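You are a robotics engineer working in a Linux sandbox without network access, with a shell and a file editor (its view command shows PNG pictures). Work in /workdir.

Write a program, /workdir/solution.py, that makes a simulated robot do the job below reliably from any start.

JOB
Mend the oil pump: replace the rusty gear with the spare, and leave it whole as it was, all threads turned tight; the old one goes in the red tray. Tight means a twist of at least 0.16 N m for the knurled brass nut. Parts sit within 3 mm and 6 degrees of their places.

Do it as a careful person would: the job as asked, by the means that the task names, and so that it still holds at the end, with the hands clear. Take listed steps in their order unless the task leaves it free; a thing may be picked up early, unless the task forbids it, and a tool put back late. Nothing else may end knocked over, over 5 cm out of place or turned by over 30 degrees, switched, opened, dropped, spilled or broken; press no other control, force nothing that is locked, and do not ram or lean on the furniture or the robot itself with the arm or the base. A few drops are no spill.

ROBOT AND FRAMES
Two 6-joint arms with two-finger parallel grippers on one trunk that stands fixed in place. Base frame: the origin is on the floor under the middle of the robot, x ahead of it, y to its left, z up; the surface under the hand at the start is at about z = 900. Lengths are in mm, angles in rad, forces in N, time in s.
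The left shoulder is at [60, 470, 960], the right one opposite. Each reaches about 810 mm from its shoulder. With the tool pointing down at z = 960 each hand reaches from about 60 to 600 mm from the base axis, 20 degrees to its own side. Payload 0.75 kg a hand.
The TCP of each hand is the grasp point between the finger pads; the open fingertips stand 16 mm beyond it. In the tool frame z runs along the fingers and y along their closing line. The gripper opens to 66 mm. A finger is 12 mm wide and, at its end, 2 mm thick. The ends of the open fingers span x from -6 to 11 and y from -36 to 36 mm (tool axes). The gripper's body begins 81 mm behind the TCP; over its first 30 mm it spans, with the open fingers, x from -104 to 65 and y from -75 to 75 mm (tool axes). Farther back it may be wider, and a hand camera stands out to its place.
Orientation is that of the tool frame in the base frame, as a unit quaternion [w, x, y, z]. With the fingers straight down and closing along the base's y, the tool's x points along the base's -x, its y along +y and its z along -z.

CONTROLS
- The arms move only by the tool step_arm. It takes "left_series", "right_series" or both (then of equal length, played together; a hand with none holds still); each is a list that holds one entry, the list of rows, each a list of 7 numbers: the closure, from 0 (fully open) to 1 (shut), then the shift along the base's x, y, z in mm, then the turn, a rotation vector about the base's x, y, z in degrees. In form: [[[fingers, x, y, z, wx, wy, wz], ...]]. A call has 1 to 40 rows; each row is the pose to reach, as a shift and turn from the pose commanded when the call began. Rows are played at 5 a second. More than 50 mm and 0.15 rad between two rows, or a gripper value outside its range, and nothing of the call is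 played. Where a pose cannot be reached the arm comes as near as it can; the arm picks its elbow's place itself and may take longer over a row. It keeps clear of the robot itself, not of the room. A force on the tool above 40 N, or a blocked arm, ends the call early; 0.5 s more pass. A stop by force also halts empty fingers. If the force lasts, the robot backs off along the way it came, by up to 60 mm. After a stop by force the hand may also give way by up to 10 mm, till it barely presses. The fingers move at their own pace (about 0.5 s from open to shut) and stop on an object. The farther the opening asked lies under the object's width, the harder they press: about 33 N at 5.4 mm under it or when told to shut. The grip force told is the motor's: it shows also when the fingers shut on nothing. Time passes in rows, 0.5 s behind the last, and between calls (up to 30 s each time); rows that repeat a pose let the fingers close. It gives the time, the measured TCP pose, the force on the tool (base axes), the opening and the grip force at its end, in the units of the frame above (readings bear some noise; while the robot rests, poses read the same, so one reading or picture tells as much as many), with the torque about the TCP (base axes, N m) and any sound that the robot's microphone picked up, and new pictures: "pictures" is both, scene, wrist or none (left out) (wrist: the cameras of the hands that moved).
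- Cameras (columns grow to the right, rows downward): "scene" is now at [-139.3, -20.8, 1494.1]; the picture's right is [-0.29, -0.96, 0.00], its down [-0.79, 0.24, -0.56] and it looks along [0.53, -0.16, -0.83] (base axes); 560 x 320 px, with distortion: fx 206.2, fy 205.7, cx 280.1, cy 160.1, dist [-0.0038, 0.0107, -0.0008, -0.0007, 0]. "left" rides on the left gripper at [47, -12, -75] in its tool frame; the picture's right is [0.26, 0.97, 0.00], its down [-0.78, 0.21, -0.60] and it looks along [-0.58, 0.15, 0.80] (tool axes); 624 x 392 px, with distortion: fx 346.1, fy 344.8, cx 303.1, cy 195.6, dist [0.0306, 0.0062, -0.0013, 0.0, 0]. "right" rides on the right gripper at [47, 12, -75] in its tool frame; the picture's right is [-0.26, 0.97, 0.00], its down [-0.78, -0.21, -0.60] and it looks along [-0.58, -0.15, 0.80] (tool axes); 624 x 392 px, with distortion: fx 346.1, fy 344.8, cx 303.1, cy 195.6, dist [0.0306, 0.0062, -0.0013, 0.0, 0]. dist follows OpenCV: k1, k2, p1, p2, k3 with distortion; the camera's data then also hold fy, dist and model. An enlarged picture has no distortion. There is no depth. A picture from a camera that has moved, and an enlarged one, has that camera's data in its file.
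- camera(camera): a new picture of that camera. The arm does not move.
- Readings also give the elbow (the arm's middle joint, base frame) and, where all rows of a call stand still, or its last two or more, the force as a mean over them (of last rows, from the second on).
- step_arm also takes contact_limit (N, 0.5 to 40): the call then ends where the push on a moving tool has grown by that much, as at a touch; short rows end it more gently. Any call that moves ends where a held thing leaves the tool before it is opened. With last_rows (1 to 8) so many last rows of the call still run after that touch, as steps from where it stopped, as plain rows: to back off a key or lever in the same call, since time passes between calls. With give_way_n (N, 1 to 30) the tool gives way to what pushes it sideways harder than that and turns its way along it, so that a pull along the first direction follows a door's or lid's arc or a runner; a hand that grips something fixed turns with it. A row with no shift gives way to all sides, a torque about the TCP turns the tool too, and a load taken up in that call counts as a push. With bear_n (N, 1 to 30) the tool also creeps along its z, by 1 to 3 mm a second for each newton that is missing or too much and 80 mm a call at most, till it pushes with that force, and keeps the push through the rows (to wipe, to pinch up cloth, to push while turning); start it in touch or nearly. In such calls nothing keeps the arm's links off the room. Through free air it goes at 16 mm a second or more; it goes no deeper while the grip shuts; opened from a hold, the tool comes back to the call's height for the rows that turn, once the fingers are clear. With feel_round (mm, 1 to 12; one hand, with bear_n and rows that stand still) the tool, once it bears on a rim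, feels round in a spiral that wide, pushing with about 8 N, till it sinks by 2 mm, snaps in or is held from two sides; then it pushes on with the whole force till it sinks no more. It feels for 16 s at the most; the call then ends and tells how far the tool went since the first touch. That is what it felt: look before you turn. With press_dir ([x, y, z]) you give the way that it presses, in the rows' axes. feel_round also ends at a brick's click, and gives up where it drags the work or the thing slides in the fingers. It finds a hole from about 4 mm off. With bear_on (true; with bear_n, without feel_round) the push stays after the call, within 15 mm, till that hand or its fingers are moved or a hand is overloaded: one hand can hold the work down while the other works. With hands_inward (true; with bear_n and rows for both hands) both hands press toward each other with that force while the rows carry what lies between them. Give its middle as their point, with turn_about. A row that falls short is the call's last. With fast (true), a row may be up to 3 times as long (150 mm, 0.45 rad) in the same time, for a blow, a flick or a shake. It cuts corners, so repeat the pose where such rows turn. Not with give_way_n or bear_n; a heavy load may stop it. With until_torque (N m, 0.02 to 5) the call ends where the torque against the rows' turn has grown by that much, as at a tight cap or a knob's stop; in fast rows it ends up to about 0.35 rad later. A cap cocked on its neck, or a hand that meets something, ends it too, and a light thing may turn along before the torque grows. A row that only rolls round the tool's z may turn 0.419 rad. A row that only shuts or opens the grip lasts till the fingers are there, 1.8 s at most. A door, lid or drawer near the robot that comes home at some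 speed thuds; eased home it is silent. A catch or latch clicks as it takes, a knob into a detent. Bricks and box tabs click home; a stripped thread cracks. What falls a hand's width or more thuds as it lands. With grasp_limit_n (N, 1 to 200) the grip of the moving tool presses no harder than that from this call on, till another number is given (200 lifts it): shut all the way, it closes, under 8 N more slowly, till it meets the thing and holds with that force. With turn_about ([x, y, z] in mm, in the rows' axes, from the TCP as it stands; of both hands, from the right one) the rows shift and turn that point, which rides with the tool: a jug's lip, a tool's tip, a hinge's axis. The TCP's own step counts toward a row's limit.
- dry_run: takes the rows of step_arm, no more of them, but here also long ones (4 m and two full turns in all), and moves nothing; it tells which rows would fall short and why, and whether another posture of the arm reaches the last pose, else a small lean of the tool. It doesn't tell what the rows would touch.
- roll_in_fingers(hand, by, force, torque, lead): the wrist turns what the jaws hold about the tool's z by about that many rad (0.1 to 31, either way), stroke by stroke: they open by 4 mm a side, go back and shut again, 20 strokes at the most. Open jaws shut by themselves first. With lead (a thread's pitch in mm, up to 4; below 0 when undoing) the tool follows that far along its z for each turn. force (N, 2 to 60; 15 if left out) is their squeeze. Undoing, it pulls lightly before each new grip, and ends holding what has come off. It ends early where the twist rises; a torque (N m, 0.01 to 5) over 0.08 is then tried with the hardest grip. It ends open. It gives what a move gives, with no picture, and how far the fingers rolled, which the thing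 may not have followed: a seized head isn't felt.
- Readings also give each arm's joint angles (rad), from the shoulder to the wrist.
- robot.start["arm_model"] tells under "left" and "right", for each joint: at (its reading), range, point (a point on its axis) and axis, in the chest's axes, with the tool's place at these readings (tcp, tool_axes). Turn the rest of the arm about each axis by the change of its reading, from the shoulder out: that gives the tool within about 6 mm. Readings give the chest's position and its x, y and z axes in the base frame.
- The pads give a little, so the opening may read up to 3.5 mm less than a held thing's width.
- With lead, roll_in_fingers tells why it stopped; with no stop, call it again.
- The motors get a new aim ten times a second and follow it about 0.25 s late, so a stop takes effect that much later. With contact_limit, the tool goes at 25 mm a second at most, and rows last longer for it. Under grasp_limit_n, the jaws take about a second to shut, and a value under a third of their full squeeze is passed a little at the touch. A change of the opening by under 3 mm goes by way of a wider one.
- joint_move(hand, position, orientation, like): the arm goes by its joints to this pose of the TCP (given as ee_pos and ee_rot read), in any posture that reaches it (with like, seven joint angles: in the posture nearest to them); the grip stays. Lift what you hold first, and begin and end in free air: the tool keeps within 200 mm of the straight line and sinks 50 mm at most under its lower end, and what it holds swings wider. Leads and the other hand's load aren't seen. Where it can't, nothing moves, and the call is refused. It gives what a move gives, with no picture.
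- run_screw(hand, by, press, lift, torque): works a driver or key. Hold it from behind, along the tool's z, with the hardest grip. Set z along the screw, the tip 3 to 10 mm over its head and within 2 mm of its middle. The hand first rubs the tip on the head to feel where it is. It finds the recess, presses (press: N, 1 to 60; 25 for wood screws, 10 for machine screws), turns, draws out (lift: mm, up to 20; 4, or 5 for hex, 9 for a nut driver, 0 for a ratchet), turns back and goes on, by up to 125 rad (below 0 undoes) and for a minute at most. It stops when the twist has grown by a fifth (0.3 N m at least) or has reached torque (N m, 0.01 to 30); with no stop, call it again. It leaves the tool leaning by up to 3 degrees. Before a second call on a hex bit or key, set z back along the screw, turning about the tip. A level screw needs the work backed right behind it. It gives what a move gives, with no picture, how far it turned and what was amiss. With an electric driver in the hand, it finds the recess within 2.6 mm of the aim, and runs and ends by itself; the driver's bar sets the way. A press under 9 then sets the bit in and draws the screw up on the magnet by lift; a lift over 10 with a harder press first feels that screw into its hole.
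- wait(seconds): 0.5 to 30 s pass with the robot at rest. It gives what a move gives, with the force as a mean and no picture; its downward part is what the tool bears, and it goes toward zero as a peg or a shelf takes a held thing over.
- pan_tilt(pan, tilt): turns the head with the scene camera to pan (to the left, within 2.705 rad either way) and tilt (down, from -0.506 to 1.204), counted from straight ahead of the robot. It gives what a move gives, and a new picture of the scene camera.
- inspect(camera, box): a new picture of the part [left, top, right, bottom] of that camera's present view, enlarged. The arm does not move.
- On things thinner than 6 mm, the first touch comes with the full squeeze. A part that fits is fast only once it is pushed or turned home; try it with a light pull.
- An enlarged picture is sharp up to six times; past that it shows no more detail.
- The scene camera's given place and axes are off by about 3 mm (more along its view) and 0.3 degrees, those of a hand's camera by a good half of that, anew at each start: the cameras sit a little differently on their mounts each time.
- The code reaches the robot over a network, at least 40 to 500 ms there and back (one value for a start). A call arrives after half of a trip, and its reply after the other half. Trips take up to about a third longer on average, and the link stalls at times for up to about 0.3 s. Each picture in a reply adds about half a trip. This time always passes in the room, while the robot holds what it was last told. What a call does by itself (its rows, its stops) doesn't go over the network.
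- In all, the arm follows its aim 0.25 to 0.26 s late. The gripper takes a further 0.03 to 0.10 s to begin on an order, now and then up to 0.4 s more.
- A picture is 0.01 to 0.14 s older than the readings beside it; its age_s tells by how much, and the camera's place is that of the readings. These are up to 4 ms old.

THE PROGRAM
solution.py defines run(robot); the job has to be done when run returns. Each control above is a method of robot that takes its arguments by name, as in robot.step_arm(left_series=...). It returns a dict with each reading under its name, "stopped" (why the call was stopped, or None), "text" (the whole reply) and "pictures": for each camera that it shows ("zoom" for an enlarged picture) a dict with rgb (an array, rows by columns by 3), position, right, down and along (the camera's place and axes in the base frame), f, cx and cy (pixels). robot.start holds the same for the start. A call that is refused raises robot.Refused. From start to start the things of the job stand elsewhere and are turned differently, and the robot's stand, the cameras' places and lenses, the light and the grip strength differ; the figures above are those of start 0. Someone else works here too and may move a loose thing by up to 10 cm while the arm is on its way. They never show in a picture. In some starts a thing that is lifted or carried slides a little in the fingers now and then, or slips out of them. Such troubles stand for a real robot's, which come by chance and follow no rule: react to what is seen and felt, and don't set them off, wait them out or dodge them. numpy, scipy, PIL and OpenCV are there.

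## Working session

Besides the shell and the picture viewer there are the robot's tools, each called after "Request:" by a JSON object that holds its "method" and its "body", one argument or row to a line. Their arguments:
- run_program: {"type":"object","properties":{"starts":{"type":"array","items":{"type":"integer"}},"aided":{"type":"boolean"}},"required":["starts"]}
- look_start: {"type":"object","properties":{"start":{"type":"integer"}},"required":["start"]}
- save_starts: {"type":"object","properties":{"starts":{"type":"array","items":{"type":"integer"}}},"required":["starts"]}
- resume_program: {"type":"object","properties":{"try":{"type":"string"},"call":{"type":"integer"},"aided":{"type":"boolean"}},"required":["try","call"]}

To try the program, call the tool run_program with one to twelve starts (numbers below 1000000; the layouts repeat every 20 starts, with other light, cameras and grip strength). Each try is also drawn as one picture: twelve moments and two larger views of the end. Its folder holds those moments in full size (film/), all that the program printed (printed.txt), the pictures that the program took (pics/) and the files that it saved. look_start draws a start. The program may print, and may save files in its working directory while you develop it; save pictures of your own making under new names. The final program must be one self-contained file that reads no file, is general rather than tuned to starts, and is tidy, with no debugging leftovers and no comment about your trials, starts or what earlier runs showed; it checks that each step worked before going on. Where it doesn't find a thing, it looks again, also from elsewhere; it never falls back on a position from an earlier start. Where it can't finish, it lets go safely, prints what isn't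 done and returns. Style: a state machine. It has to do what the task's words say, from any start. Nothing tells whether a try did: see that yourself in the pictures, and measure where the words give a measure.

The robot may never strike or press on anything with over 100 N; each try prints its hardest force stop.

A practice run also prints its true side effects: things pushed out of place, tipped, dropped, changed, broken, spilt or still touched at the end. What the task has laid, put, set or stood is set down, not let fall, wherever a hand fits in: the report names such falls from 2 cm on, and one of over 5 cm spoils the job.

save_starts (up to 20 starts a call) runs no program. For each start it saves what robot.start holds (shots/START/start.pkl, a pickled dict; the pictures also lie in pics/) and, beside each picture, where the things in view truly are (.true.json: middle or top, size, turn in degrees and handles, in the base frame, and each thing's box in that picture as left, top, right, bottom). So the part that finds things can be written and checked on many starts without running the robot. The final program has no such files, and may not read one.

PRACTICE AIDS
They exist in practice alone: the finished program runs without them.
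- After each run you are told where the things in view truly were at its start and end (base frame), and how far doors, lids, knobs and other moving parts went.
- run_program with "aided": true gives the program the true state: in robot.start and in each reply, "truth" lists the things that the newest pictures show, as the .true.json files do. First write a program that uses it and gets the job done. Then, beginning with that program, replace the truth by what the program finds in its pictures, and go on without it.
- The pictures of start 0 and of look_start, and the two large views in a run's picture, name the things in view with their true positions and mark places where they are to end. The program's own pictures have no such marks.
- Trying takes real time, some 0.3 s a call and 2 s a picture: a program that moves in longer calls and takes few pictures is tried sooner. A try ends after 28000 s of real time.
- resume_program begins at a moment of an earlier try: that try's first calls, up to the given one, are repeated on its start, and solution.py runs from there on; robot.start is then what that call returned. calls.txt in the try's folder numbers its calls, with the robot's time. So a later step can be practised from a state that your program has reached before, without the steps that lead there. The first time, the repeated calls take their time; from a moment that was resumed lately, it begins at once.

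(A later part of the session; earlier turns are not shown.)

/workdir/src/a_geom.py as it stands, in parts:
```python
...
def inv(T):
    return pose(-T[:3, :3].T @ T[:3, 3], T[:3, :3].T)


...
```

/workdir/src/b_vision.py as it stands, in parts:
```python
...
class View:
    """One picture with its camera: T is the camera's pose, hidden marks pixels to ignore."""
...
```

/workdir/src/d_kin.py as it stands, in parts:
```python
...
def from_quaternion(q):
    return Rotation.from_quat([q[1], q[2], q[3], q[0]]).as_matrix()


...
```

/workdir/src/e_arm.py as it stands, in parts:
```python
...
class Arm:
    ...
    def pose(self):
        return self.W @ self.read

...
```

```bash
cd /workdir && cat ex/base.py && cat ex/m.py && cat ex/d1.py && cat g1.py g2.py g3.py && cat logw.py dev.py an7.py
```

```text
D=np.diag([-1.,1,-1])
class Arm:
    def __init__(s,robot,hand):
        s.robot,s.hand=robot,hand; s.K=Chain(robot.start,hand); s.note(robot.start); s.cmd=s.read.copy(); s.W=np.eye(4); s.grip=0
        s.mount=inv(s.read)@View(robot.start['pictures'][hand]).T
    def note(s,r):
        h=s.hand; s.r=r; s.read=pose(r[h+'_ee_pos'],from_quaternion(r[h+'_ee_rot'])); s.q=np.array(r[h+'_joint angles'])[JOINTS]; s.width=r[h+'_gripper_width']; s.force=np.array(r[h+'_wrist_force']); s.torque=np.array(r[h+'_torque'])
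        if r.get('stopped'): print('STOPPED',r['stopped'])
    def true(s): return s.W@s.read
    def play(s,Ts,grips=None,**k):
        rows=[]
        for i,T in enumerate(Ts):
            d=difference(T,s.cmd); rows.append([s.grip if grips is None else grips[i],*map(float,d[:3]),*map(float,np.degrees(d[3:]))])
        s.grip=rows[-1][0]; s.cmd=Ts[-1]; r=s.robot.step_arm(**{s.hand+'_series':[rows]},**k); s.note(r); return r
    def aim(s,T):
        q=s.K.inverse(inv(s.W)@T,s.q); pts=s.K.forward(q)[2]; r=np.linalg.norm((pts-s.K.shoulder)[:,:2],axis=1)
        return s.K.forward(q-np.array([0,.039*r[4],.028*(r[4]-r[2]),0,0,0])*1e-3)[0]
    def jump(s,T):
        c=s.aim(T); s.note(s.robot.joint_move(hand=s.hand,position=list(c[:3,3]),orientation=to_quaternion(c[:3,:3]))); s.cmd=c
    def path(s,c,step=15):
        d=difference(c,s.cmd); n=int(max(np.linalg.norm(d[:3])/step,np.linalg.norm(d[3:])/.12))+1
        return [moved(s.cmd,d*(i+1)/n) for i in range(n)]
    def wiggle(s,c):
        q,J,pts=s.q,*s.K.forward(s.q)[1:]; r=np.linalg.norm((pts[4]-s.K.shoulder)[:2])
        band=np.array([4,.032*r,-11,6,7,6])*1e-3
        return [moved(c,J@(band*a*(-1)**k)) for k,a in enumerate(np.linspace(1.8,.5,8))]+[c]
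    def go(s,T,tol=.7,n=3,step=15):
        c=s.aim(T)
        for i in range(n):
            s.play(s.path(c,step)+s.wiggle(c)); e=difference(T,s.true()); print('   go',e[:3],np.degrees(e[3:]))
            if np.linalg.norm(e[:2])<tol and abs(e[2])<2*tol: break
            c=moved(c,e)
    def look(s):
        v=View(s.robot.camera(camera=s.hand)['pictures'][s.hand]); m=np.zeros(v.hidden.shape,np.uint8)
        for sg in (1,-1):
            for pts in FINGER_BOUNDS:
                uv=v.pixels(apply(inv(s.mount),(np.array(pts)+[0,s.width/2,0])*[1,sg,1])); cv2.fillConvexPoly(m,cv2.convexHull(uv.astype(np.int32)),1)
        v.hidden=m>0; return v
    def sight(s,M,P,px=20,update=True):
        v=s.look(); v.T=s.true()@s.mount
        fit=locate(v,M,[P],px,spread(10,3)); T=P@inv(fit.T)@s.true(); d=difference(T,s.true())
        print('   sight',round(fit.support),round(fit.share,2),d[:3],np.degrees(d[3:]))
        if update: s.W=T@inv(s.read)
        return T

def calibrate(A,M,P):
    at=apply(P,[25,-30,115]); obs=[]
    if A.read[1,3]<-400: A.jump(pose([260,-300,1130],D))
    A.jump(pose(at,D)); A.sight(M,P,45)
    for a in (0,1.3,2.6):
        A.play(A.path(A.aim(pose(at,turn(Z*a)@D)))); T=A.sight(M,P,update=False); obs.append((A.true(),T))
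    G=np.vstack([np.c_[np.eye(3),a[:3,:3]] for a,b in obs]); y=np.concatenate([b[:3,3]-a[:3,3] for a,b in obs])
    x=np.linalg.solve(G.T@G+np.diag([0,0,0,0,0,100]),G.T@y); print('mount',x,'res',G@x-y)
    A.mount=shifted(A.mount,x[3:]); A.sight(M,P)
def roll(A,spec,**k):
    """spec: list of (grip, roll from now, dz)"""
    z=A.cmd[:3,2]; rows=[[g,0,0,float(dz),*map(float,np.degrees(z*a))] for g,a,dz in spec]
    g,a,dz=spec[-1]; A.grip=g; A.cmd=shifted(A.cmd@pose(R=turn(Z*a)),Z*dz)
    r=A.robot.step_arm(**{A.hand+'_series':[rows]},**k); A.note(r); return r
def ramp(g,a,b,dz0=0,dz1=0,st=.41):
    n=int(abs(b-a)/st)+1; return [(g,a+(b-a)*(i+1)/n,dz0+(dz1-dz0)*(i+1)/n) for i in range(n)]
def q6cmd(A): return A.K.inverse(A.cmd,A.q)[5]
def tail(r): return r['text'].split('head pan')[1].split('\n')[1:]
def hyst(A):
    rng=np.random.default_rng(1)
    for at in ([300,-250,1020],[470,-130,1040]):
        A.jump(pose(at,D)); q0=A.K.inverse(A.cmd,A.q); band=np.array([4,16,-11,6,7,6])*1e-3
        for u in list(np.arange(0,3.1,.5))+list(np.arange(2.6,-3.1,-.4))+list(np.arange(-2.6,.1,.4)):
            c=A.K.forward(q0+band*u)[0]; A.play([c])
        q=q0.copy()
        for i in range(20):
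            q=q0+np.abs(band)*rng.uniform(-2.5,2.5,6); c=A.K.forward(q)[0]; d=difference(c,A.cmd); n=[1,2,4][i%3]
            A.play([moved(A.cmd,d*(k+1)/n) for k in range(n)])
            if i%5==0: A.play([A.cmd]*5)
def main(robot):
    t=robot.start['truth'][0]; P=pose([*t['centre'][:2],900],turn(Z*np.radians(t['yaw'])))
    A=Arm(robot,'right'); M=pump_shape(); calibrate(A,M,P)
    def tr(name): return [(t['centre'],t['yaw'],t['tilt']) for t in robot.log[-1][2]['truth'] if name in t['name']]
    if t['centre'][0]>440: 
        hyst(A); order=[1]
    else: order=[1,0,2,3]
    left=[0,1,2,3]
    for n,k in enumerate(order):
        top=apply(P,[*STUDS[k],NUT_HEIGHT+COVER_TOP]); R=D; M=pump_shape(nuts=left)
        A.jump(pose(top+Z*45,R)); A.play([A.cmd]*2,[.52]*2); A.sight(M,P)
        A.go(pose(top+Z*3,R),n=2); A.sight(M,P); A.go(pose(top+Z*3,R),n=2)
        if n==0:
            roll(A,[(1,0,0)]); roll(A,ramp(1,0,-1.2)); roll(A,ramp(1,0,.6)); q0=A.q[5]; c0=q6cmd(A); A.look(); print(tr('nut'))
            for i in range(30):
                r=roll(A,[(1,.05,0)]*2); 
                if i%3==2: A.look()
                print('tighten',round(q6cmd(A)-c0,2),round(A.q[5]-q0,3),A.torque,A.width,r['right_gripper_force'],tail(r),[x[1] for x in tr('nut')] if i%3==2 else '')
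            roll(A,[(.52,0,0)]); A.look(); print(tr('nut'))
            if len(order)==1: return
        total=0
        for j in range(8):
            roll(A,[(.52,0,0)]+ramp(.52,0,2.9-q6cmd(A)))
            want=top+Z*(3+total/6.283*1.25); e=want-A.true()[:3,3]
            if np.linalg.norm(e[:2])>2 or abs(e[2])>2.5: A.go(pose(want,A.true()[:3,:3]),n=2)
            a=-5.8 if j<7 else -3.6; q0=A.q[5]; roll(A,[(1,0,0)]*3+ramp(1,0,a,0,-a*1.25/6.28)); total+=q0-A.q[5]
        A.play(A.path(shifted(A.cmd,Z*40))); A.look(); print('off',A.width,tr('nut')); left.remove(k)
        park=np.array([230+45*n,-300,900+NUT_HEIGHT+3]); A.play(A.path(A.aim(pose(park+Z*90,D)),30)); A.go(pose(park+Z*12,D),n=1)
        for i in range(6): A.play([shifted(A.cmd,-Z*4)]); print('  set',A.true()[2,3],A.force)
        A.play([A.cmd]*2,[.4]*2); A.play(A.path(shifted(A.cmd,Z*50))); A.look(); A.play(A.path(shifted(A.cmd,Z*50)))
    M=pump_shape(nuts=[]); R=P[:3,:3]@np.diag([1.,-1,-1]); g=pose(apply(P,[12,0,71]),R)
    A.jump(shifted(g,Z*45)); A.play([A.cmd]*2,[.3]*2); A.sight(M,P); A.go(g,n=2); A.sight(M,P); A.go(g,n=2); A.play([A.cmd]*2,[1]*2); print('boss',A.width); A.look()
    for i in range(8): A.play(A.path(shifted(A.cmd,Z*8),4)); print('  lift',A.true()[:3,3]-g[:3,3],A.force,A.torque)
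    A.look(); print(tr('cover'))
    park=np.array([290,-420,900+25]); A.play(A.path(A.aim(pose(park+Z*100,R)),30)); A.look(); A.go(pose(park+Z*15,R),n=1)
    for i in range(7): A.play([shifted(A.cmd,-Z*4)]); print('  set',A.true()[2,3],A.force)
    A.play([A.cmd]*2,[0]*2); A.play(A.path(shifted(A.cmd,Z*60))); A.look(); A.play(A.path(shifted(A.cmd,Z*60)))
    v=View(robot.start['pictures']['scene']); u=v.project(apply(P,[0,0,46])); robot.inspect(camera='scene',box=[int(u[0]-46),int(u[1]-26),int(u[0]+47),int(u[1]+27)])
    A.jump(pose(apply(P,[18,0,110]),R))
    for a,h in ((0,110),(0,85),(1.5,110),(3.1,110)):
        A.jump(pose(apply(P,[18,0,h]),turn(Z*a)@R)); A.look(); print([t for t in robot.log[-1][2]['truth'] if 'gear' in t['name'] or 'gask' in t['name']] if a==3.1 else '')
TRUTH={0: [[429.0, -100.0, 932.0], [369.0, 211.0, 924.0], [579.0, 141.0, 904.0], [256.5, -132.1], [268.3, 108.1]], 1: [[463.0, -118.0, 932.0], [434.0, 172.0, 922.0], [618.0, 168.0, 904.0], [241.0, -667.0], [272.2, 100.0]], 2: [[421.0, -118.0, 932.0], [361.0, 205.0, 924.0], [580.0, 150.0, 904.0], [239.4, -668.5], [272.9, 96.1]], 3: [[362.0, -137.0, 932.0], [396.0, 144.0, 924.0], [510.0, 83.0, 904.0], [290.7, -201.4], [278.1, 77.6]], 4: [[370.0, -130.0, 932.0], [332.0, 94.0, 924.0], [548.0, 217.0, 904.0], [302.7, -183.5], [274.3, 92.9]], 5: [[334.0, -28.0, 932.0], [471.0, 51.0, 924.0], [507.0, 184.0, 904.0], [276.7, -83.5], [267.0, 111.3]], 6: [[389.0, -52.0, 932.0], [405.0, 281.0, 924.0], [546.0, 160.0, 904.0], [276.6, -82.9], [309.5, 171.7]], 7: [[453.0, -101.0, 932.0], [472.0, 195.0, 924.0], [636.0, 142.0, 904.0], [244.2, -663.4], [271.2, 99.6]], 8: [[338.0, -126.0, 932.0], [464.0, -27.0, 924.0], [508.0, 109.0, 904.0], [297.8, -191.1], [397.3, 470.4]], 9: [[455.0, -123.0, 932.0], [357.0, 44.0, 924.0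], [601.0, 124.0, 904.0], [226.6, -678.5], [277.6, 80.8]], 10: [[369.0, -147.0, 932.0], [382.0, 165.0, 924.0], [510.0, 93.0, 904.0], [298.9, -188.8], [397.2, 470.1]], 11: [[443.0, -92.0, 932.0], [290.0, -131.0, 924.0], [586.0, 160.0, 904.0], [254.7, -137.6], [300.5, 470.1]], 12: [[376.0, -130.0, 932.0], [511.0, -37.0, 924.0], [552.0, 113.0, 904.0], [307.9, -173.2], [277.4, 82.2]], 13: [[366.0, -34.0, 932.0], [493.0, -27.0, 924.0], [589.0, 249.0, 904.0], [277.1, -81.9], [261.8, 123.0]], 14: [[351.0, -158.0, 932.0], [260.0, 63.0, 924.0], [517.0, 83.0, 904.0], [299.5, -189.3], [397.0, 470.8]], 15: [[414.0, -124.0, 932.0], [482.0, 27.0, 924.0], [577.0, 155.0, 904.0], [287.9, -205.7], [275.0, 90.4]], 16: [[416.0, -92.0, 932.0], [487.0, 72.0, 924.0], [593.0, 251.0, 904.0], [267.4, -109.6], [267.9, 108.5]], 17: [[420.0, -128.0, 932.0], [341.0, 199.0, 924.0], [589.0, 163.0, 904.0], [236.5, -670.8], [268.8, 106.6]], 18: [[446.0, -97.0, 932.0], [435.0, 209.0, 924.0], [572.0, 161.0, 904.0], [309.0, -171.5], [275.4, 87.7]], 19: [[445.0, -127.0, 932.0], [368.0, 40.0, 922.0], [625.0, 149.0, 904.0], [225.9, -679.7], [283.0, 60.3]]}
def main(robot):
    def tr(name,r=None): return [t for t in (r or robot.log[-1][2])['truth'] if t['name']==name and 'centre' in t]
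    R,L=Arm(robot,'right'),Arm(robot,'left')
    R.jump(pose([260,-470,1140],attitude(0))); L.jump(pose([260,470,1140],attitude(0)))
    r=robot.pan_tilt(pan=0,tilt=.85); v=View(r['pictures']['scene'])
    def zoom(p,z):
        u=v.project(np.array(p,float)); w,h=280/z,160/z; robot.inspect(camera='scene',box=[int(u[0]-w),int(u[1]-h),int(u[0]+w),int(u[1]+h)])
    pump,spare,tray=[np.array(TRUTH[min(TRUTH,key=lambda k:np.abs(np.array(TRUTH[k][3])-robot.start['right_ee_pos'][:2]).sum()+np.abs(np.array(TRUTH[k][4])-robot.start['left_ee_pos'][:2]).sum())][i]) for i in range(3)]
    zoom([430,-50,900],1.8); zoom([430,100,900],3); zoom([400,-350,900],3); zoom(pump,6); zoom(spare,6)
    A=min((R,L),key=lambda A:np.linalg.norm(spare-A.chain.shoulder))
    for up in (90,45):
        p=spare+Z*(24+up)
        for lean in np.radians([0,10,15,20,25,30,35,40]):
            T=pose(p,attitude(A.radial(p),lean))
            if A.stretch(T)<REACH: break
        A.jump(T) if up==90 else A.move(T)
        A.look(); print(A.hand,np.degrees(lean),A.error(T))
    A.move(shifted(A.target,Z*60))
    if A is R: R.jump(pose([260,-470,1140],attitude(0)))
    p=tray+Z*120-level(L.radial(tray))*20
    for lean in np.radians([0,10,15,20,25,30,35,40]):
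        T=pose(p,attitude(L.radial(p),lean))
        if L.stretch(T)<REACH: break
    L.jump(T); L.look(); print(np.degrees(lean),L.error(T))
from ba import *
def gear(P,ch=BRIGHT,at=(0,0),z=0,phase=0,stub=True):
    out=[]; prof=np.array([[P['rr']-1,-P['wr']],[P['rr'],-P['wr']],[18,-P['wm']],[P['rt'],-P['wt']],[P['rt'],P['wt']],[18,P['wm']],[P['rr'],P['wr']],[P['rr']-1,P['wr']]])
    for k in range(12):
        R=turn(Z*(phase+k*math.pi/6)); f=lambda h,p=prof:np.c_[p,np.full(len(p),h+z)]@R.T+[*at,0]
        out+=[Solid(np.r_[f(P['z0'],prof[1:-1]),f(P['z1'],prof[1:-1])],(ch,1,.5)),Line(f(P['z1'])[1:-1],(ch,1,1),closed=False)]
    out+=[cylinder(P['rr']+.2,z+P['z0'],z+P['z1'],None,at),cylinder(P['rs'],z+1,z+P['z0'],(ch,1,.5),at)]
    if stub: out+=[Solid(np.r_[circle(P['rs'],z+P['z1'],at),circle(P['rs'],z+48-P['c'],at),circle(P['rs']-P['c2'],z+48,at)],(BRIGHT,0,1)),Line(circle(P['rs']-P['c2'],z+48,at),(BRIGHT,0,.5))]
    return out
P=dict(rr=14.3,wr=2.4,wm=2.0,rt=20.5,wt=.8,z0=10,z1=28,rs=7,c=1.5,c2=1.5)
if __name__=='__main__':
    obs=[]; M=gear(P)
    for run,c,tilts in (('011_start4',[332,94],[0]),('011_start5',[471,51],[0]),('012_start12',[511,-37],[0]),('012_start1',[434,172],[40]),('012_start19',[368,40],[40])):
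        for f in sorted(glob.glob(f'runs/{run}/pics/*.png'))[8:11]:
            v=View(loadpic(f)); G=[]
            for b in (np.arange(12)*math.pi/6 if tilts[0] else [0]):
                for ph in (0,10,20):
                    R=turn(level(b)*np.radians(tilts[0]))@turn(Z*np.radians(ph)); G.append(pose(np.r_[c,924-tilts[0]/20]-R@(Z*24),R))
            fit=locate(v,M,G,30,spread(10,5),keep=6); print(f,round(fit.support),round(fit.share,2),apply(fit.T,Z*24),np.degrees(angle_between(fit.T[:3,2],Z)).round(1),np.degrees(heading(fit.T[:3,2])).round())
            if fit.support>40: obs.append(dict(view=v,T=fit.T,prior=spread(6,4)))
    P=bundle(gear,P,obs,['rr','wr','wm','wt','z0','z1','rs','c','c2'],reaches=(3,2,2,2))
    ims=[]
    for o in obs:
        im=draw(o['view'],gear(P),o['T'],s=3); u=(o['view'].project(apply(o['T'],Z*24))*3).astype(int); im=cv2.copyMakeBorder(im,200,200,200,200,0); ims.append(im[u[1]+20:u[1]+380,u[0]+20:u[0]+380])
    grid(ims[:10],5)
from g1 import *
G=dict(rt=20.5,rr=14.7,wr=2.25,wm=1.9,wt=.7,z0=10.5,z1=28.4,rs=6.9,c=1.8,c2=1.5)
def openp(P):
    s=body_shape(); s[2]=Solid(np.r_[rounded(64.75,48.65,12.2,10.9),rounded(64.75,48.65,12.2,P['f']-.5)],(WARM,-1,.5)); s[2].blocks=False
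    s[3]=Solid(np.r_[circle(P['dr'],P['f'],DRIVER),circle(P['dr'],P['dt'],DRIVER)],(BRIGHT,0,.5))
    s+=[Line(rounded(P['hx'],P['hy'],P['hr'],P['f']),(BRIGHT,0,1))]
    a0=math.acos(18/21.3)
    for sg in (1,-1):
        a=np.linspace(-math.pi+a0,math.pi-a0,30); s.append(Line(np.c_[sg*(18+P['pr']*np.cos(a)),P['pr']*np.sin(a),np.full(30,P['f'])],(BRIGHT,-1,1),closed=False,inside=(sg*18,0,46)))
    for st in STUDS: s.append(Solid(np.r_[circle(P['sr'],P['f'],st),circle(P['sr'],P['st']-1,st),circle(P['sr']-1,P['st'],st)],(BRIGHT,0,1)))
    g=gear(G,WARM,IDLER,P['gz'],np.radians(P['p1'])); s+=[x for x in g if isinstance(x,Line)]+[g[-2]]
    g=gear(G,BRIGHT,DRIVER,P['gz'],np.radians(P['p0']),False); s+=[x for x in g if isinstance(x,Line)]
    return s
Q=dict(f=46,dr=7,dt=87,hx=65,hy=49,hr=13,pr=21.3,sr=4,st=64,gz=17,p1=16,p0=-1)
if __name__=='__main__':
    obs=[]; T0=pose([362,-137,900],turn(Z*np.radians(-112)))
    for f in ('287_zoom','290_right','292_right','294_right','296_right'):
        v=View(loadpic(f'runs/010_start3/pics/{f}.png'))
        if 'right' in f:
            m=np.zeros(v.hidden.shape,np.uint8); st=pickle.load(open('shots/3/start.pkl','rb')); mount=inv(pose(st['right_ee_pos'],from_quaternion(st['right_ee_rot'])))@View(st['pictures']['right']).T
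            for sg in (1,-1):
                for pts in FINGER_BOUNDS: cv2.fillConvexPoly(m,cv2.convexHull(v.pixels(apply(inv(mount),(np.array(pts)+[0,33,0])*[1,sg,1])).astype(np.int32)),1)
            v.hidden=m>0
        fit=locate(v,openp(Q),[T0],30,spread(10,3)); print(f,round(fit.support),round(fit.share,2),fit.T[:3,3]); obs.append(dict(view=v,T=fit.T))
    Q=bundle(openp,Q,obs,list(Q),reaches=(4,3,2,2,2))
    grid([draw(o['view'],openp(Q),o['T'],s=1.5) for o in obs[:4]],2)
from dev import *
ims=[]
for run,n in (('010_start3',None),('009_start3',None),('009_start7',None)):
    L,P=run_pics('runs/'+run)
    for i,nm,k,last,cam,f in P:
        if cam=='zoom' and k.get('camera')=='scene' and len(ims)<0: pass
fs=sorted(glob.glob('runs/010_start3/film/*')); print(fs)
for s in (3,5,10):
    st=pickle.load(open(f'shots/{s}/start.pkl','rb')); v=View(st['pictures']['scene']); S=4
    im=cv2.resize((255*(v.rgb[:,:,::-1]/255.)**.6).astype(np.uint8),None,fx=S,fy=S,interpolation=cv2.INTER_CUBIC)
    T=pose(st['right_ee_pos'],from_quaternion(st['right_ee_rot']))
    for z in (-81,-111):
        uv=(v.project(apply(T,[[65,75,z],[65,-75,z],[-104,-75,z],[-104,75,z]]))+.5)*S; cv2.polylines(im,[uv.astype(np.int32)],True,(0,255,0),1)
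    u=((v.project(apply(T,[0,0,-90])))*S).astype(int); im=cv2.copyMakeBorder(im,400,400,400,400,0); ims.append(im[u[1]+150:u[1]+650,u[0]+100:u[0]+700])
grid(ims,3)
import pickle as _pk, atexit as _ae
class Logged:
    def __init__(s,r):
        s._r=r; s.start=r.start; s.Refused=r.Refused; s.log=[('start',{},s._strip(r.start))]
    def _strip(s,d):
        o=dict(d)
        if 'pictures' in o: o['pictures']={k:{a:b for a,b in p.items() if a!='rgb'} for k,p in o['pictures'].items()}
        return o
    def __getattr__(s,n):
        f=getattr(s._r,n)
        def g(**k):
            r=f(**k); s.log.append((n,k,s._strip(r))); return r
        return g
    def save(s): _pk.dump(s.log,open('log.pkl','wb'))
import json,pickle,glob,os,sys
import numpy as np,cv2
np.set_printoptions(precision=2,suppress=True,linewidth=200)
for _f in sorted(glob.glob('/workdir/src/[a-y]_*.py')): exec(compile(open(_f).read(),_f,'exec'))
def loadpic(f):
    d=json.load(open(f[:-4]+'.json')); d['rgb']=cv2.imread(f)[:,:,::-1].copy(); return d
def draw(view,part,T,others=(),im=None,s=2,col=None):
    if im is None: im=cv2.resize((255*(view.rgb[:,:,::-1]/255.)**.8).astype(np.uint8),None,fx=s,fy=s,interpolation=cv2.INTER_CUBIC)
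    e=Edges(view,part,T,others)
    if len(e.points):
        uv,n=e.image(T); n,t,w,sh=e.seek(T,2)
        for p,q,ww,ss,w0 in zip(uv,t,w,sh,e.weight):
            c=(255,0,255) if ss==0 else (0,255,0) if ww>.3*w0 and np.linalg.norm(p-q)<1 else (0,0,255)
            cv2.circle(im,tuple(((p+.5)*s*16-8).astype(int)),14,col or c,-1,cv2.LINE_AA,4)
    return im
def grid(ims,n,out='/workdir/v/a.png',s=1):
    H=max(i.shape[0] for i in ims); W=max(i.shape[1] for i in ims)
    ims=[cv2.copyMakeBorder(i,0,H-i.shape[0],0,W-i.shape[1],cv2.BORDER_CONSTANT) for i in ims]
    while len(ims)%n: ims.append(ims[0]*0)
    m=np.vstack([np.hstack(ims[i:i+n]) for i in range(0,len(ims),n)])
    if s!=1: m=cv2.resize(m,None,fx=s,fy=s,interpolation=cv2.INTER_AREA)
    cv2.imwrite(out,m)
def truth_pose(t,z=None):
    c=list(t['centre'])
    if z is not None: c[2]=z
    return pose(c,turn(Z*np.radians(t['yaw'])))
def run_pics(run):
    """(call index, name, args, reply, camera, picture) for each picture of a logged run"""
    L=pickle.load(open(run+'/log.pkl','rb')); fs=sorted(glob.glob(run+'/pics/*.png')); js=[json.load(open(f[:-4]+'.json')) if os.path.exists(f[:-4]+'.json') else None for f in fs]
    out=[]; used=set(); last=L[0][2]
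    for i,(n,k,r) in enumerate(L):
        if 't' in r: last=r
        for cam,p in r.get('pictures',{}).items():
            for f,j in zip(fs,js):
                if j and f not in used and f.endswith(cam+'.png') and np.allclose(j['position'],p['position']) and abs(j['age_s']-p['age_s'])<1e-6 and abs(j['cx']-p['cx'])<1e-6:
                    used.add(f); out.append((i,n,k,last,cam,f)); break
    return L,out
exec(open('dev.py').read())
def replay(run,hand='right'):
    L=pickle.load(open(run+'/log.pkl','rb')); K=Chain(L[0][2],hand); cmd=None; out=[]
    for i,(n,k,r) in enumerate(L):
        if 't' not in r: continue
        read=pose(r[hand+'_ee_pos'],from_quaternion(r[hand+'_ee_rot'])); q=np.array(r[hand+'_joint angles'])[JOINTS]
        rows=[]
        if n=='joint_move' and k['hand']==hand: cmd=pose(k['position'],from_quaternion(k['orientation']))
        elif n=='step_arm' and hand+'_series' in k and cmd is not None:
            rows=[moved(cmd,np.r_[w[1:4],np.radians(w[4:])]) for w in k[hand+'_series'][0]]; cmd=rows[-1]
        if r.get('stopped'): cmd=read
        if cmd is None: continue
        T,J,_=K.forward(q); w=np.r_[[1/.06]*3,[1/.0007]*3]
        qf=q+np.linalg.lstsq(np.r_[J*w[:,None],np.eye(6)/.0003],np.r_[difference(read,T)*w,np.zeros(6)],rcond=None)[0]
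        out.append((i,n,len(rows),K.inverse(cmd,q),qf,q,r,cmd,read))
    return K,out
if __name__=='__main__':
    K,o=replay('runs/010_start7')
    js=[j for j,x in enumerate(o) if x[1]=='joint_move']
    for j0 in js[1:3]:
        print('---'); q0=o[j0][3]
        for x in o[j0:j0+54]:
            if x[1]=='joint_move' and x is not o[j0]: break
            print(x[2],'c',np.round((x[3]-q0)*1e3).astype(int),'q',np.round((x[4]-q0)*1e3,1),'lag',np.round((x[3]-x[4])*1e3,1))
```

```bash
cd /workdir && cat tab.py; python3 -c "
import pickle,numpy as np
t=pickle.load(open('truth.pkl','rb'))
print(type(t), list(t.keys()) if isinstance(t,dict) else len(t))
import pprint
for k,v in t[0].items(): print(k,v)
"; ls runs shots | head -80
```

```text
import json,pickle,glob
for s in range(20):
    th={}
    for c in ['scene','left','right']:
        for t in json.load(open(f'shots/{s}/pics/000_{c}.true.json'))['things']:
            k=(t['name'],tuple(t.get('centre',t.get('top'))))
            th[k]=t
    d=pickle.load(open(f'shots/{s}/start.pkl','rb'))
    print('==',s,d['left_ee_pos'],d['right_ee_pos'],d['head pan, tilt'],d['pictures']['scene']['position'])
    for k,t in sorted(th.items()):
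        if 'nut' in k[0] or 'top' in t or 'handle' in k[0]: continue
        print('   ',k[0],k[1],t.get('size'),t.get('yaw'),t.get('tilt'))
<class 'dict'> [0, 1, 2, 3, 4, 5, 6, 7, 8, 9, 10, 11, 12, 13, 14, 15, 16, 17, 18, 19]
oil pump body {'name': 'oil pump body', 'centre': [429.0, -100.0, 932.0], 'size': [190.0, 140.0, 64.0], 'yaw': -73.0, 'tilt': 0, 'foot_top_z': [900.0, 964.0], 'box': [228, 104, 288, 147]}
splined driving gear {'name': 'splined driving gear', 'centre': [424.0, -83.0, 952.0], 'size': [41.0, 41.0, 71.0], 'yaw': -73.0, 'tilt': 0, 'foot_top_z': [917.0, 988.0], 'box': [250, 109, 254, 116]}
spare {'name': 'spare', 'centre': [369.0, 211.0, 924.0], 'size': [41.0, 41.0, 48.0], 'yaw': 132.0, 'tilt': 0, 'foot_top_z': [900.0, 948.0], 'box': [166, 146, 180, 159]}
pump cover {'name': 'pump cover', 'centre': [429.0, -100.0, 957.0], 'size': [130.0, 98.0, 23.0], 'yaw': -73.0, 'tilt': 0, 'foot_top_z': [946.0, 969.0], 'box': [236, 103, 277, 131]}
knurled brass nut {'name': 'knurled brass nut', 'centre': [379.0, -61.0, 962.0], 'size': [22.0, 21.0, 19.0], 'yaw': -73.0, 'tilt': 0, 'foot_top_z': [953.0, 972.0], 'box': [245, 121, 252, 128]}
red tray {'name': 'red tray', 'top': [579.0, 141.0, 904.0], 'size': [126.0, 96.0], 'yaw': -94.0, 'centre': [579.0, 141.0, 904.0]}
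spare part block {'name': 'spare part block', 'centre': [367.0, 99.0, 909.0], 'size': [100.0, 100.0, 18.0], 'yaw': -97.0, 'tilt': 0, 'foot_top_z': [900.0, 918.0], 'box': [191, 134, 222, 162]}
pliers handle {'name': 'pliers handle', 'centre': [541.0, -62.0, 906.0], 'moves': 'turns', 'axis': [0.0, 0.0, -1.0], 'pivot': [553.0, -121.0, 905.0], 'now': -0.0, 'shut_open': [0.0, 14.0], 'box': [225, 99, 267, 112]}
circlip pliers {'name': 'circlip pliers', 'centre': [571.0, -81.0, 905.0], 'size': [180.0, 54.0, 14.0], 'yaw': -90.0, 'tilt': 0, 'foot_top_z': [898.0, 912.0], 'box': [225, 100, 256, 105]}
neutral switch {'name': 'neutral switch', 'centre': [639.0, -146.0, 910.0], 'size': [18.0, 21.0, 39.0], 'yaw': -135.0, 'tilt': 90, 'foot_top_z': [900.0, 919.0]}
inspection cover {'name': 'inspection cover', 'centre': [400.0, 460.0, 904.0], 'size': [90.0, 120.0, 8.0], 'yaw': -90.0, 'tilt': 0, 'foot_top_z': [900.0, 908.0], 'box': [78, 149, 115, 184]}
breather {'name': 'breather', 'centre': [642.0, -167.0, 907.0], 'size': [14.0, 14.0, 26.0], 'yaw': 37.0, 'tilt': 90, 'foot_top_z': [898.0, 916.0]}
runs:
002_start1
003_start1
004_start0
004_start3
005_start12
005_start3
006_start3
006_start7
007_start12
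007_start3
008_start1
008_start18
008_start3
009_start3
009_start7
010_start3
010_start7
011_start0
011_start1
011_start11
011_start12
011_start13
011_start14
011_start19
011_start2
011_start4
011_start5
011_start8
011_start9
012_start1
012_start12
012_start19

shots:
0
1
10
11
12
13
14
15
16
17
18
19
2
3
4
5
6
7
8
9
```

View /workdir/start0/pics/000_scene.png

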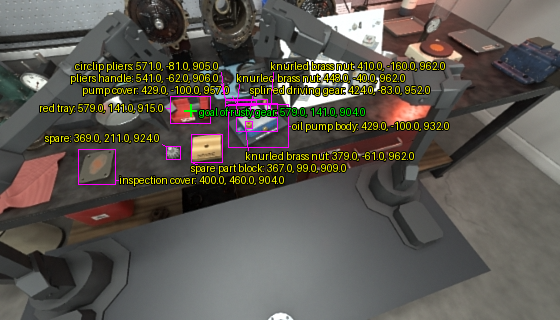

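```bash
cd /workdir && python3 - <<'E'
import pickle,numpy as np
t=pickle.load(open('truth.pkl','rb'))
names=set()
for s in t: names|=set(t[s])
print(names)
for s in range(20):
    print(s,' | '.join(f"{k[:9]} {int(v['centre'][0])},{int(v['centre'][1])} {int(v.get('yaw',0))}" for k,v in t[s].items() if 'centre' in v and k not in('splined driving gear','pump cover','knurled brass nut','pliers handle')))
E
ls runs/011_start4/pics runs/010_start3/pics | head -150; cat mont.py crop.py
```

```text
{'leaflet', 'soak pan', 'gauge lifter', 'gauge needle', 'spare', 'circlip pliers', 'neutral switch', 'knurled brass nut', 'breather', 'steel tongs', 'cap nut', 'pliers handle', 'washer', 'oil pump body', 'dial gauge', 'pump cover', 'spare part block', 'inspection cover', 'splined driving gear', 'red tray'}
0 oil pump  429,-100 -73 | spare 369,211 132 | red tray 579,141 -94 | spare par 367,99 -97 | circlip p 571,-81 -90 | neutral s 639,-146 -135 | inspectio 400,460 -90 | breather 642,-167 37
1 oil pump  463,-118 -102 | spare 434,172 -100 | red tray 618,168 -73 | spare par 422,93 -76 | steel ton 466,-936 -90 | leaflet 588,-462 -88
2 oil pump  421,-118 -86 | spare 361,205 -103 | red tray 580,150 -108 | spare par 353,107 -85 | steel ton 416,-936 -90 | leaflet 550,-447 -92 | circlip p 571,-81 -90
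3 oil pump  362,-137 -112 | spare 396,144 -142 | red tray 510,83 -92 | spare par 335,50 -90 | circlip p 521,-131 -90 | neutral s 589,-196 -135 | breather 592,-217 37 | washer 590,-238 -90
4 oil pump  370,-130 -89 | spare 332,94 -134 | red tray 548,217 -82 | spare par 372,232 -94 | leaflet 569,-342 -90 | circlip p 571,19 -90 | cap nut 643,-102 -90 | washer 640,-88 -90
5 oil pump  334,-28 -104 | spare 471,51 -155 | red tray 507,184 -76 | spare par 332,187 -82 | circlip p 521,-31 -90 | neutral s 589,-96 -135 | breather 592,-117 37 | washer 590,-138 -90
6 oil pump  389,-52 -100 | spare 405,281 151 | red tray 546,160 -85 | spare par 361,139 -85 | circlip p 571,-31 -90 | inspectio 400,510 -90 | neutral s 639,-96 -135 | breather 642,-117 37
7 oil pump  453,-101 -72 | spare 472,195 172 | red tray 636,142 -102 | spare par 449,82 -96 | steel ton 465,-936 -90 | leaflet 592,-472 -92
8 oil pump  338,-126 -102 | spare 464,-27 174 | red tray 508,109 -63 | gauge nee 602,517 0 | inspectio 350,410 -90 | gauge lif 630,491 0 | soak pan 565,335 -90 | dial gaug 645,510 -90 | circlip p 521,-131 -90
9 oil pump  455,-123 -86 | spare 357,44 114 | red tray 601,124 -81 | spare par 453,46 -92 | inspectio 450,410 -90 | leaflet 605,-497 -91 | steel ton 465,-986 -90
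10 oil pump  369,-147 -72 | spare 382,165 140 | red tray 510,93 -70 | gauge nee 602,517 0 | inspectio 350,410 -90 | gauge lif 630,491 0 | soak pan 565,335 -90 | dial gaug 645,510 -90 | spare par 308,53 -99
11 oil pump  443,-92 -81 | spare 290,-131 -157 | red tray 586,160 -62 | inspectio 400,460 -90 | spare par 414,129 -98 | soak pan 615,385 -90 | gauge lif 680,541 0 | circlip p 571,-81 -90 | leaflet 543,-439 -89
12 oil pump  376,-130 -83 | spare 511,-37 48 | red tray 552,113 -89 | spare par 373,129 -75 | circlip p 571,-81 -90 | neutral s 639,-146 -135 | breather 642,-167 37 | washer 640,-188 -90
13 oil pump  366,-34 -88 | spare 493,-27 -179 | red tray 589,249 -114 | spare par 421,203 -61 | circlip p 571,19 -90 | leaflet 556,-367 -90 | neutral s 639,-46 -135 | washer 640,-88 -90
14 oil pump  351,-158 -103 | spare 260,63 -126 | red tray 517,83 -107 | gauge nee 602,517 0 | inspectio 350,410 -90 | gauge lif 630,491 0 | soak pan 565,335 -90 | dial gaug 645,510 -90 | circlip p 521,-131 -90
15 oil pump  414,-124 -83 | spare 482,27 -175 | red tray 577,155 -111 | spare par 354,103 -82 | circlip p 571,-81 -90 | leaflet 556,-463 -90 | neutral s 639,-146 -135 | washer 640,-188 -90
16 oil pump  416,-92 -88 | spare 487,72 82 | red tray 593,251 -95 | spare par 413,224 -80 | circlip p 621,19 -90
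17 oil pump  420,-128 -84 | spare 341,199 28 | red tray 589,163 -63 | spare par 410,66 -105 | steel ton 416,-936 -90 | leaflet 560,-464 -87 | circlip p 571,-81 -90 | inspectio 400,460 -90
18 oil pump  446,-97 -82 | spare 435,209 111 | red tray 572,161 -81 | spare par 357,93 -93 | circlip p 571,-81 -90 | neutral s 639,-146 -135 | breather 642,-167 37 | washer 640,-188 -90
19 oil pump  445,-127 -81 | spare 368,40 129 | red tray 625,149 -111 | spare par 438,84 -84 | steel ton 465,-936 -90 | circlip p 621,-81 -90 | leaflet 593,-459 -91
runs/010_start3/pics:
000_left.json
000_left.png
000_right.json
000_right.png
000_scene.json
000_scene.png
002_right.json
002_right.png
004_right.json
004_right.png
007_right.json
007_right.png
009_right.json
009_right.png
010_right.json
010_right.png
014_right.json
014_right.png
018_right.json
018_right.png
025_right.json
025_right.png
030_right.json
030_right.png
034_right.json
034_right.png
039_right.json
039_right.png
044_right.json
044_right.png
048_right.json
048_right.png
053_right.json
053_right.png
057_right.json
057_right.png
062_right.json
062_right.png
067_right.json
067_right.png
071_right.json
071_right.png
073_right.json
073_right.png
102_right.json
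102_right.png
115_right.json
115_right.png
119_right.json
119_right.png
123_right.json
123_right.png
151_right.json
151_right.png
163_right.json
163_right.png
167_right.json
167_right.png
170_right.json
170_right.png
193_right.json
193_right.png
204_right.json
204_right.png
209_right.json
209_right.png
212_right.json
212_right.png
240_right.json
240_right.png
251_right.json
251_right.png
255_right.json
255_right.png
259_right.json
259_right.png
262_right.json
262_right.png
271_right.json
271_right.png
273_right.json
273_right.png
285_right.json
285_right.png
287_zoom.json
287_zoom.png
290_right.json
290_right.png
292_right.json
292_right.png
294_right.json
294_right.png
296_right.json
296_right.png

runs/011_start4/pics:
000_left.json
000_left.png
000_right.json
000_right.png
000_scene.json
000_scene.png
003_scene.json
003_scene.png
004_zoom.json
004_zoom.png
005_zoom.json
005_zoom.png
006_zoom.json
006_zoom.png
007_zoom.json
007_zoom.png
008_zoom.json
008_zoom.png
011_left.json
011_left.png
013_left.json
013_left.png
017_left.json
017_left.png
import sys,cv2,numpy as np
out=sys.argv[1]; n=int(sys.argv[2]); ims=[cv2.imread(f) for f in sys.argv[3:]]
H=max(i.shape[0] for i in ims); W=max(i.shape[1] for i in ims)
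ims=[cv2.copyMakeBorder(i,0,H-i.shape[0],0,W-i.shape[1],cv2.BORDER_CONSTANT) for i in ims]
for i,f in zip(ims,sys.argv[3:]): cv2.putText(i,f.split('/')[-1][:-4],(2,12),0,0.45,(0,255,0),1)
while len(ims)%n: ims.append(ims[0]*0)
cv2.imwrite(out,np.vstack([np.hstack(ims[i:i+n]) for i in range(0,len(ims),n)]))
import sys,cv2,numpy as np
# crop.py out cols  file:x0,y0,x1,y1,scale[,gamma] ...
out=sys.argv[1]; n=int(sys.argv[2]); ims=[]
for a in sys.argv[3:]:
    f,b=a.split(':'); b=[float(x) for x in b.split(',')]; x0,y0,x1,y1=map(int,b[:4]); s=b[4]
    im=cv2.imread(f)[y0:y1,x0:x1]
    if len(b)>5: im=(255*(im/255.)**b[5]).astype(np.uint8)
    im=cv2.resize(im,None,fx=s,fy=s,interpolation=cv2.INTER_CUBIC)
    st=50 if s<2.5 else 20
    for x in range((x0+st-1)//st*st,x1,st):
        X=int((x-x0+.5)*s); cv2.line(im,(X,0),(X,6),(0,255,0),1); cv2.putText(im,str(x),(X-10,17),0,.35,(0,255,0),1)
        for y in range((y0+st-1)//st*st,y1,st): cv2.circle(im,(X,int((y-y0+.5)*s)),1,(0,255,0),-1)
    for y in range((y0+st-1)//st*st,y1,st):
        Y=int((y-y0+.5)*s); cv2.putText(im,str(y),(0,Y+4),0,.35,(0,255,0),1)
    ims.append(im)
H=max(i.shape[0] for i in ims); W=max(i.shape[1] for i in ims)
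ims=[cv2.copyMakeBorder(i,0,H-i.shape[0],0,W-i.shape[1],cv2.BORDER_CONSTANT) for i in ims]
while len(ims)%n: ims.append(ims[0]*0)
cv2.imwrite(out,np.vstack([np.hstack(ims[i:i+n]) for i in range(0,len(ims),n)]))
```

```bash
cd /workdir && python3 mont.py v/a.png 2 runs/011_start4/pics/004_zoom.png runs/011_start5/pics/004_zoom.png runs/012_start1/pics/004_zoom.png runs/012_start12/pics/004_zoom.png; python3 -c "
import cv2;print(cv2.imread('v/a.png').shape, cv2.imread('runs/011_start4/pics/004_zoom.png').shape)"
```

```text
(636, 1120, 3) (318, 560, 3)
```

View /workdir/v/a.png

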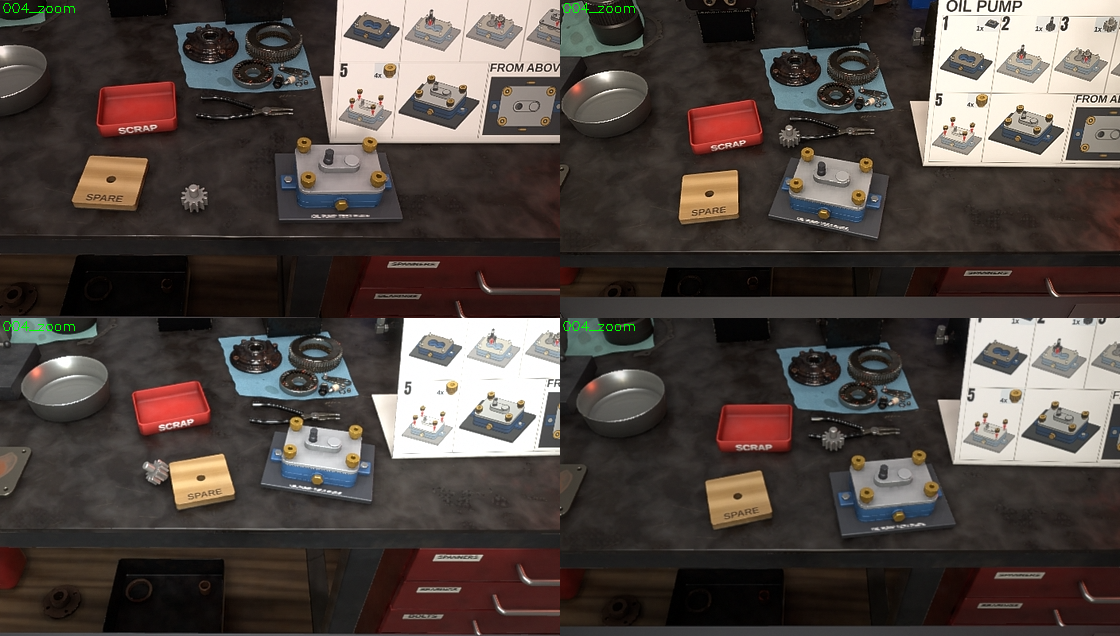

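```bash
cd /workdir && cat ba.py; grep -h "mount" runs/*/printed.txt | head -20; grep -n "set\|lift" runs/010_start3/printed.txt | head -50; python3 - <<'E'
exec(open('dev.py').read())
for h in ('right','left'):
  M=[]
  for s in range(20):
    st=pickle.load(open(f'shots/{s}/start.pkl','rb')); m=inv(pose(st[h+'_ee_pos'],from_quaternion(st[h+'_ee_rot'])))@View(st['pictures'][h]).T; M.append(m[:3,3])
  print(np.mean(M,0),np.std(M,0))
E
```

```text
from dev import *
for _c in (Solid,Line):
    def _w(c):
        o=c.__init__
        def i(s,points,*a,**k):
            o(s,points,*a,**k); s.pts=np.asarray(points,float)
        c.__init__=i
    _w(_c)
def bundle(build,P,obs,free,reaches=(5,4,3,3,2,2,2),pprior=2.0):
    """obs: list of dict(view,T,prior,kw,others)"""
    P=dict(P); P0=dict(P)
    for reach in reaches:
        cache={}
        def models(kw):
            key=repr(kw)
            if key not in cache: cache[key]=(build(P,**kw),[build({**P,n:P[n]+.01},**kw) for n in free])
            return cache[key]
        n=len(free); H=np.eye(n)/pprior**2; g=-np.array([P[k]-P0[k] for k in free])/pprior**2; sh=[]
        for o in obs:
            M,Ms=models(o.get('kw',{})); v=o['view']; ot=o.get('others',())
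            fit=refine([v],M,o['T'],o.get('prior',spread(15,5)),ot,reaches=(reach,),centre=o.get('centre')); o['T']=T=fit.T; o['fit']=fit; sh.append(fit.share)
            e=Edges(v,M,T,ot)
            if len(e.points)<10: continue
            normal,target,w,_=e.seek(T,reach); miss=((target-e.image(T)[0])*normal).sum(1); J=e.jacobian(T,normal)
            w=w/(1+(miss/(reach/2.5))**2); D=np.zeros((len(w),n)); eye=inv(inv(v.T)@T)[:3,3]
            for k in np.unique(e.piece).astype(int):
                m=e.piece==k; E=M[k].outline(eye); a=E[:,0]; b=E[:,1]-a; p=e.points[m]
                t=np.clip(((p[:,None]-a)*b).sum(2)/np.maximum((b*b).sum(1),1e-12),0,1); s=np.linalg.norm(a+t[...,None]*b-p[:,None],axis=2).argmin(1); t=t[np.arange(len(s)),s][:,None]
                ia,ib=[np.linalg.norm(E[s,j][:,None]-M[k].pts,axis=2).argmin(1) for j in (0,1)]
                for j,N in enumerate(Ms):
                    d=(N[k].pts-M[k].pts)/.01
                    D[m,j]=(((d[ia]*(1-t)+d[ib]*t)@T[:3,:3].T)*J[m,:3]).sum(1)
            A=J.T@(J*w[:,None])+o.get('prior',spread(15,5))*4; B=J.T@(D*w[:,None]); Ai=np.linalg.inv(A)
            H+=D.T@(D*w[:,None])-B.T@Ai@B; g+=D.T@(miss*w)-B.T@Ai@(J.T@(miss*w))
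        d=np.linalg.solve(H,g)
        for k,x in zip(free,d): P[k]+=x
        print(reach,'share',np.mean(sh).round(3),'step',abs(d).max().round(2))
    sd=np.sqrt(np.diag(np.linalg.inv(H)))
    print(' '.join(f'{k}={P[k]:.2f}({s:.2f})' for k,s in zip(free,sd)))
    return P
mount [ 0.63 -0.34  0.05  0.78  0.67  0.  ] res [-0.19  0.09  0.12  0.1   0.08  0.21  0.21  0.05  0.15 -0.11 -0.22 -0.47]
mount [-2.92 -1.32  0.05 -3.33  1.05 -0.  ] res [-0.21 -0.02  0.21  0.09  0.16  0.15  0.13  0.04 -0.06 -0.01 -0.19 -0.3 ]
mount [-4.32 -0.49 -0.15 -4.34  0.43  0.  ] res [-0.    0.14  0.45  0.14 -0.19  0.16 -0.14  0.04 -0.61]
mount [-1.53 -2.07 -0.66 -1.03  1.09 -0.  ] res [-0.17  0.01  0.18  0.23  0.16  0.42 -0.06 -0.17 -0.6 ]
mount [-2.61 -1.62  0.08 -3.03  1.09 -0.  ] res [-0.06  0.22  0.42  0.28 -0.22  0.21 -0.22  0.01 -0.63]
mount [-2.49 -1.43  0.04 -3.12  1.05 -0.  ] res [-0.05  0.14  0.44  0.2  -0.13  0.06 -0.15 -0.01 -0.5 ]
mount [-0.29  1.33  0.06  0.21 -1.46  0.  ] res [-0.13  0.02  0.24  0.18  0.09  0.22 -0.05 -0.11 -0.46]
mount [-2.62 -1.75 -0.01 -3.05  1.18 -0.  ] res [-0.04  0.17  0.49  0.21 -0.18  0.13 -0.17  0.01 -0.62]
mount [-0.38  1.17  0.1   0.03 -1.36  0.  ] res [-0.04 -0.04  0.28  0.01  0.08  0.24  0.03 -0.05 -0.52]
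49:  set 933.29924124436 [0.9 0.  3.9]
50:  set 928.6963005770466 [0.7 0.7 3.7]
51:  set 925.7026858136159 [0.2 0.3 3.4]
52:  set 923.9797621790618 [-2.3 -2.6 15.7]
53:  set 922.9541464733065 [-4.3 -5.2 22.8]
54:  set 918.8365336457357 [-1.6 -3.4 19.7]
65:  set 934.4957190242546 [-0.3  0.8  1.7]
66:  set 931.879794314389 [0.5 0.8 4.1]
67:  set 926.9899165406096 [0.3 0.7 3.6]
68:  set 924.0936088569212 [1.  0.6 9.6]
69:  set 923.4675049202659 [-4.1 -2.8 19.6]
70:  set 920.6524727562511 [-3.3 -3.9 19.8]
77:  set 934.0247427660464 [0.5 1.6 4. ]
78:  set 930.8144702087505 [0.6 1.3 3.7]
79:  set 926.8259833045179 [1.2 0.6 3.6]
80:  set 923.610839976897 [-1.   0.7  8.8]
81:  set 923.076665242194 [-0.4 -0.8 16.1]
82:  set 921.6453704007954 [-2.7 -2.1 16.8]
95:  set 933.4872807247941 [3.5 1.1 3. ]
96:  set 931.178294477155 [0.9 0.9 2.9]
97:  set 927.6868253253901 [0.5 1.  3.1]
98:  set 923.6969836279953 [-0.5 -0.2  3. ]
99:  set 922.961359556486 [-0.1  0.6 13.3]
100:  set 921.9478070661944 [-3.  -1.1 17.6]
107:  lift [-0.32 -0.99  4.  ] [-2.9 -2.4 -6.4] [ 0.18 -0.16  0.05]
108:  lift [ 0.29 -0.9  10.08] [-2.4 -2.6 -6.7] [ 0.16 -0.16  0.03]
109:  lift [ 0.31 -0.91 16.79] [-0.2 -0.4 -7.4] [ 0.07 -0.16 -0.01]
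110:  lift [ 0.74 -0.92 23.57] [ 0.2 -0.4 -8. ] [ 0.09 -0.14  0.01]
111:  lift [ 1.4  -0.54 31.06] [-0.7 -0.5 -6.8] [ 0.13 -0.19 -0.02]
112:  lift [ 2.38  0.45 39.53] [-2.4 -1.7 -7.3] [ 0.09 -0.15  0.02]
113:  lift [ 3.15  0.83 47.31] [-1.8 -1.  -7.3] [ 0.1  -0.18 -0.02]
114:  lift [ 3.21  0.52 55.11] [-1.2 -1.7 -7.2] [ 0.09 -0.15  0.04]
117:  set 938.9539954331403 [0.4 0.1 1.9]
118:  set 934.4414044888367 [0.3 1.3 0.6]
119:  set 930.5336726274732 [ 0.2 -0.3  0.9]
120:  set 926.7424450985234 [ 0.5 -0.1  4. ]
121:  set 926.1160728056716 [-2.2 -1.6 19.1]
122:  set 924.8969974875512 [-5.  -2.7 23.2]
123:  set 924.0905051900455 [-7.1 -1.9 34.3]
[ 47.14  12.67 -75.88] [0.38 0.35 0.15]
[ 47.2  -12.65 -76.52] [0.42 0.41 0.18]
```

```bash
cd /workdir && python3 crop.py v/a.png 2 runs/010_start3/pics/004_right.png:0,0,624,392,1.4,0.55 runs/010_start3/pics/010_right.png:0,0,624,392,1.4,0.55 runs/010_start3/pics/018_right.png:0,0,624,392,1.4,0.55 runs/010_start3/pics/259_right.png:0,0,624,392,1.4,0.55
```

```text
(no output)
```

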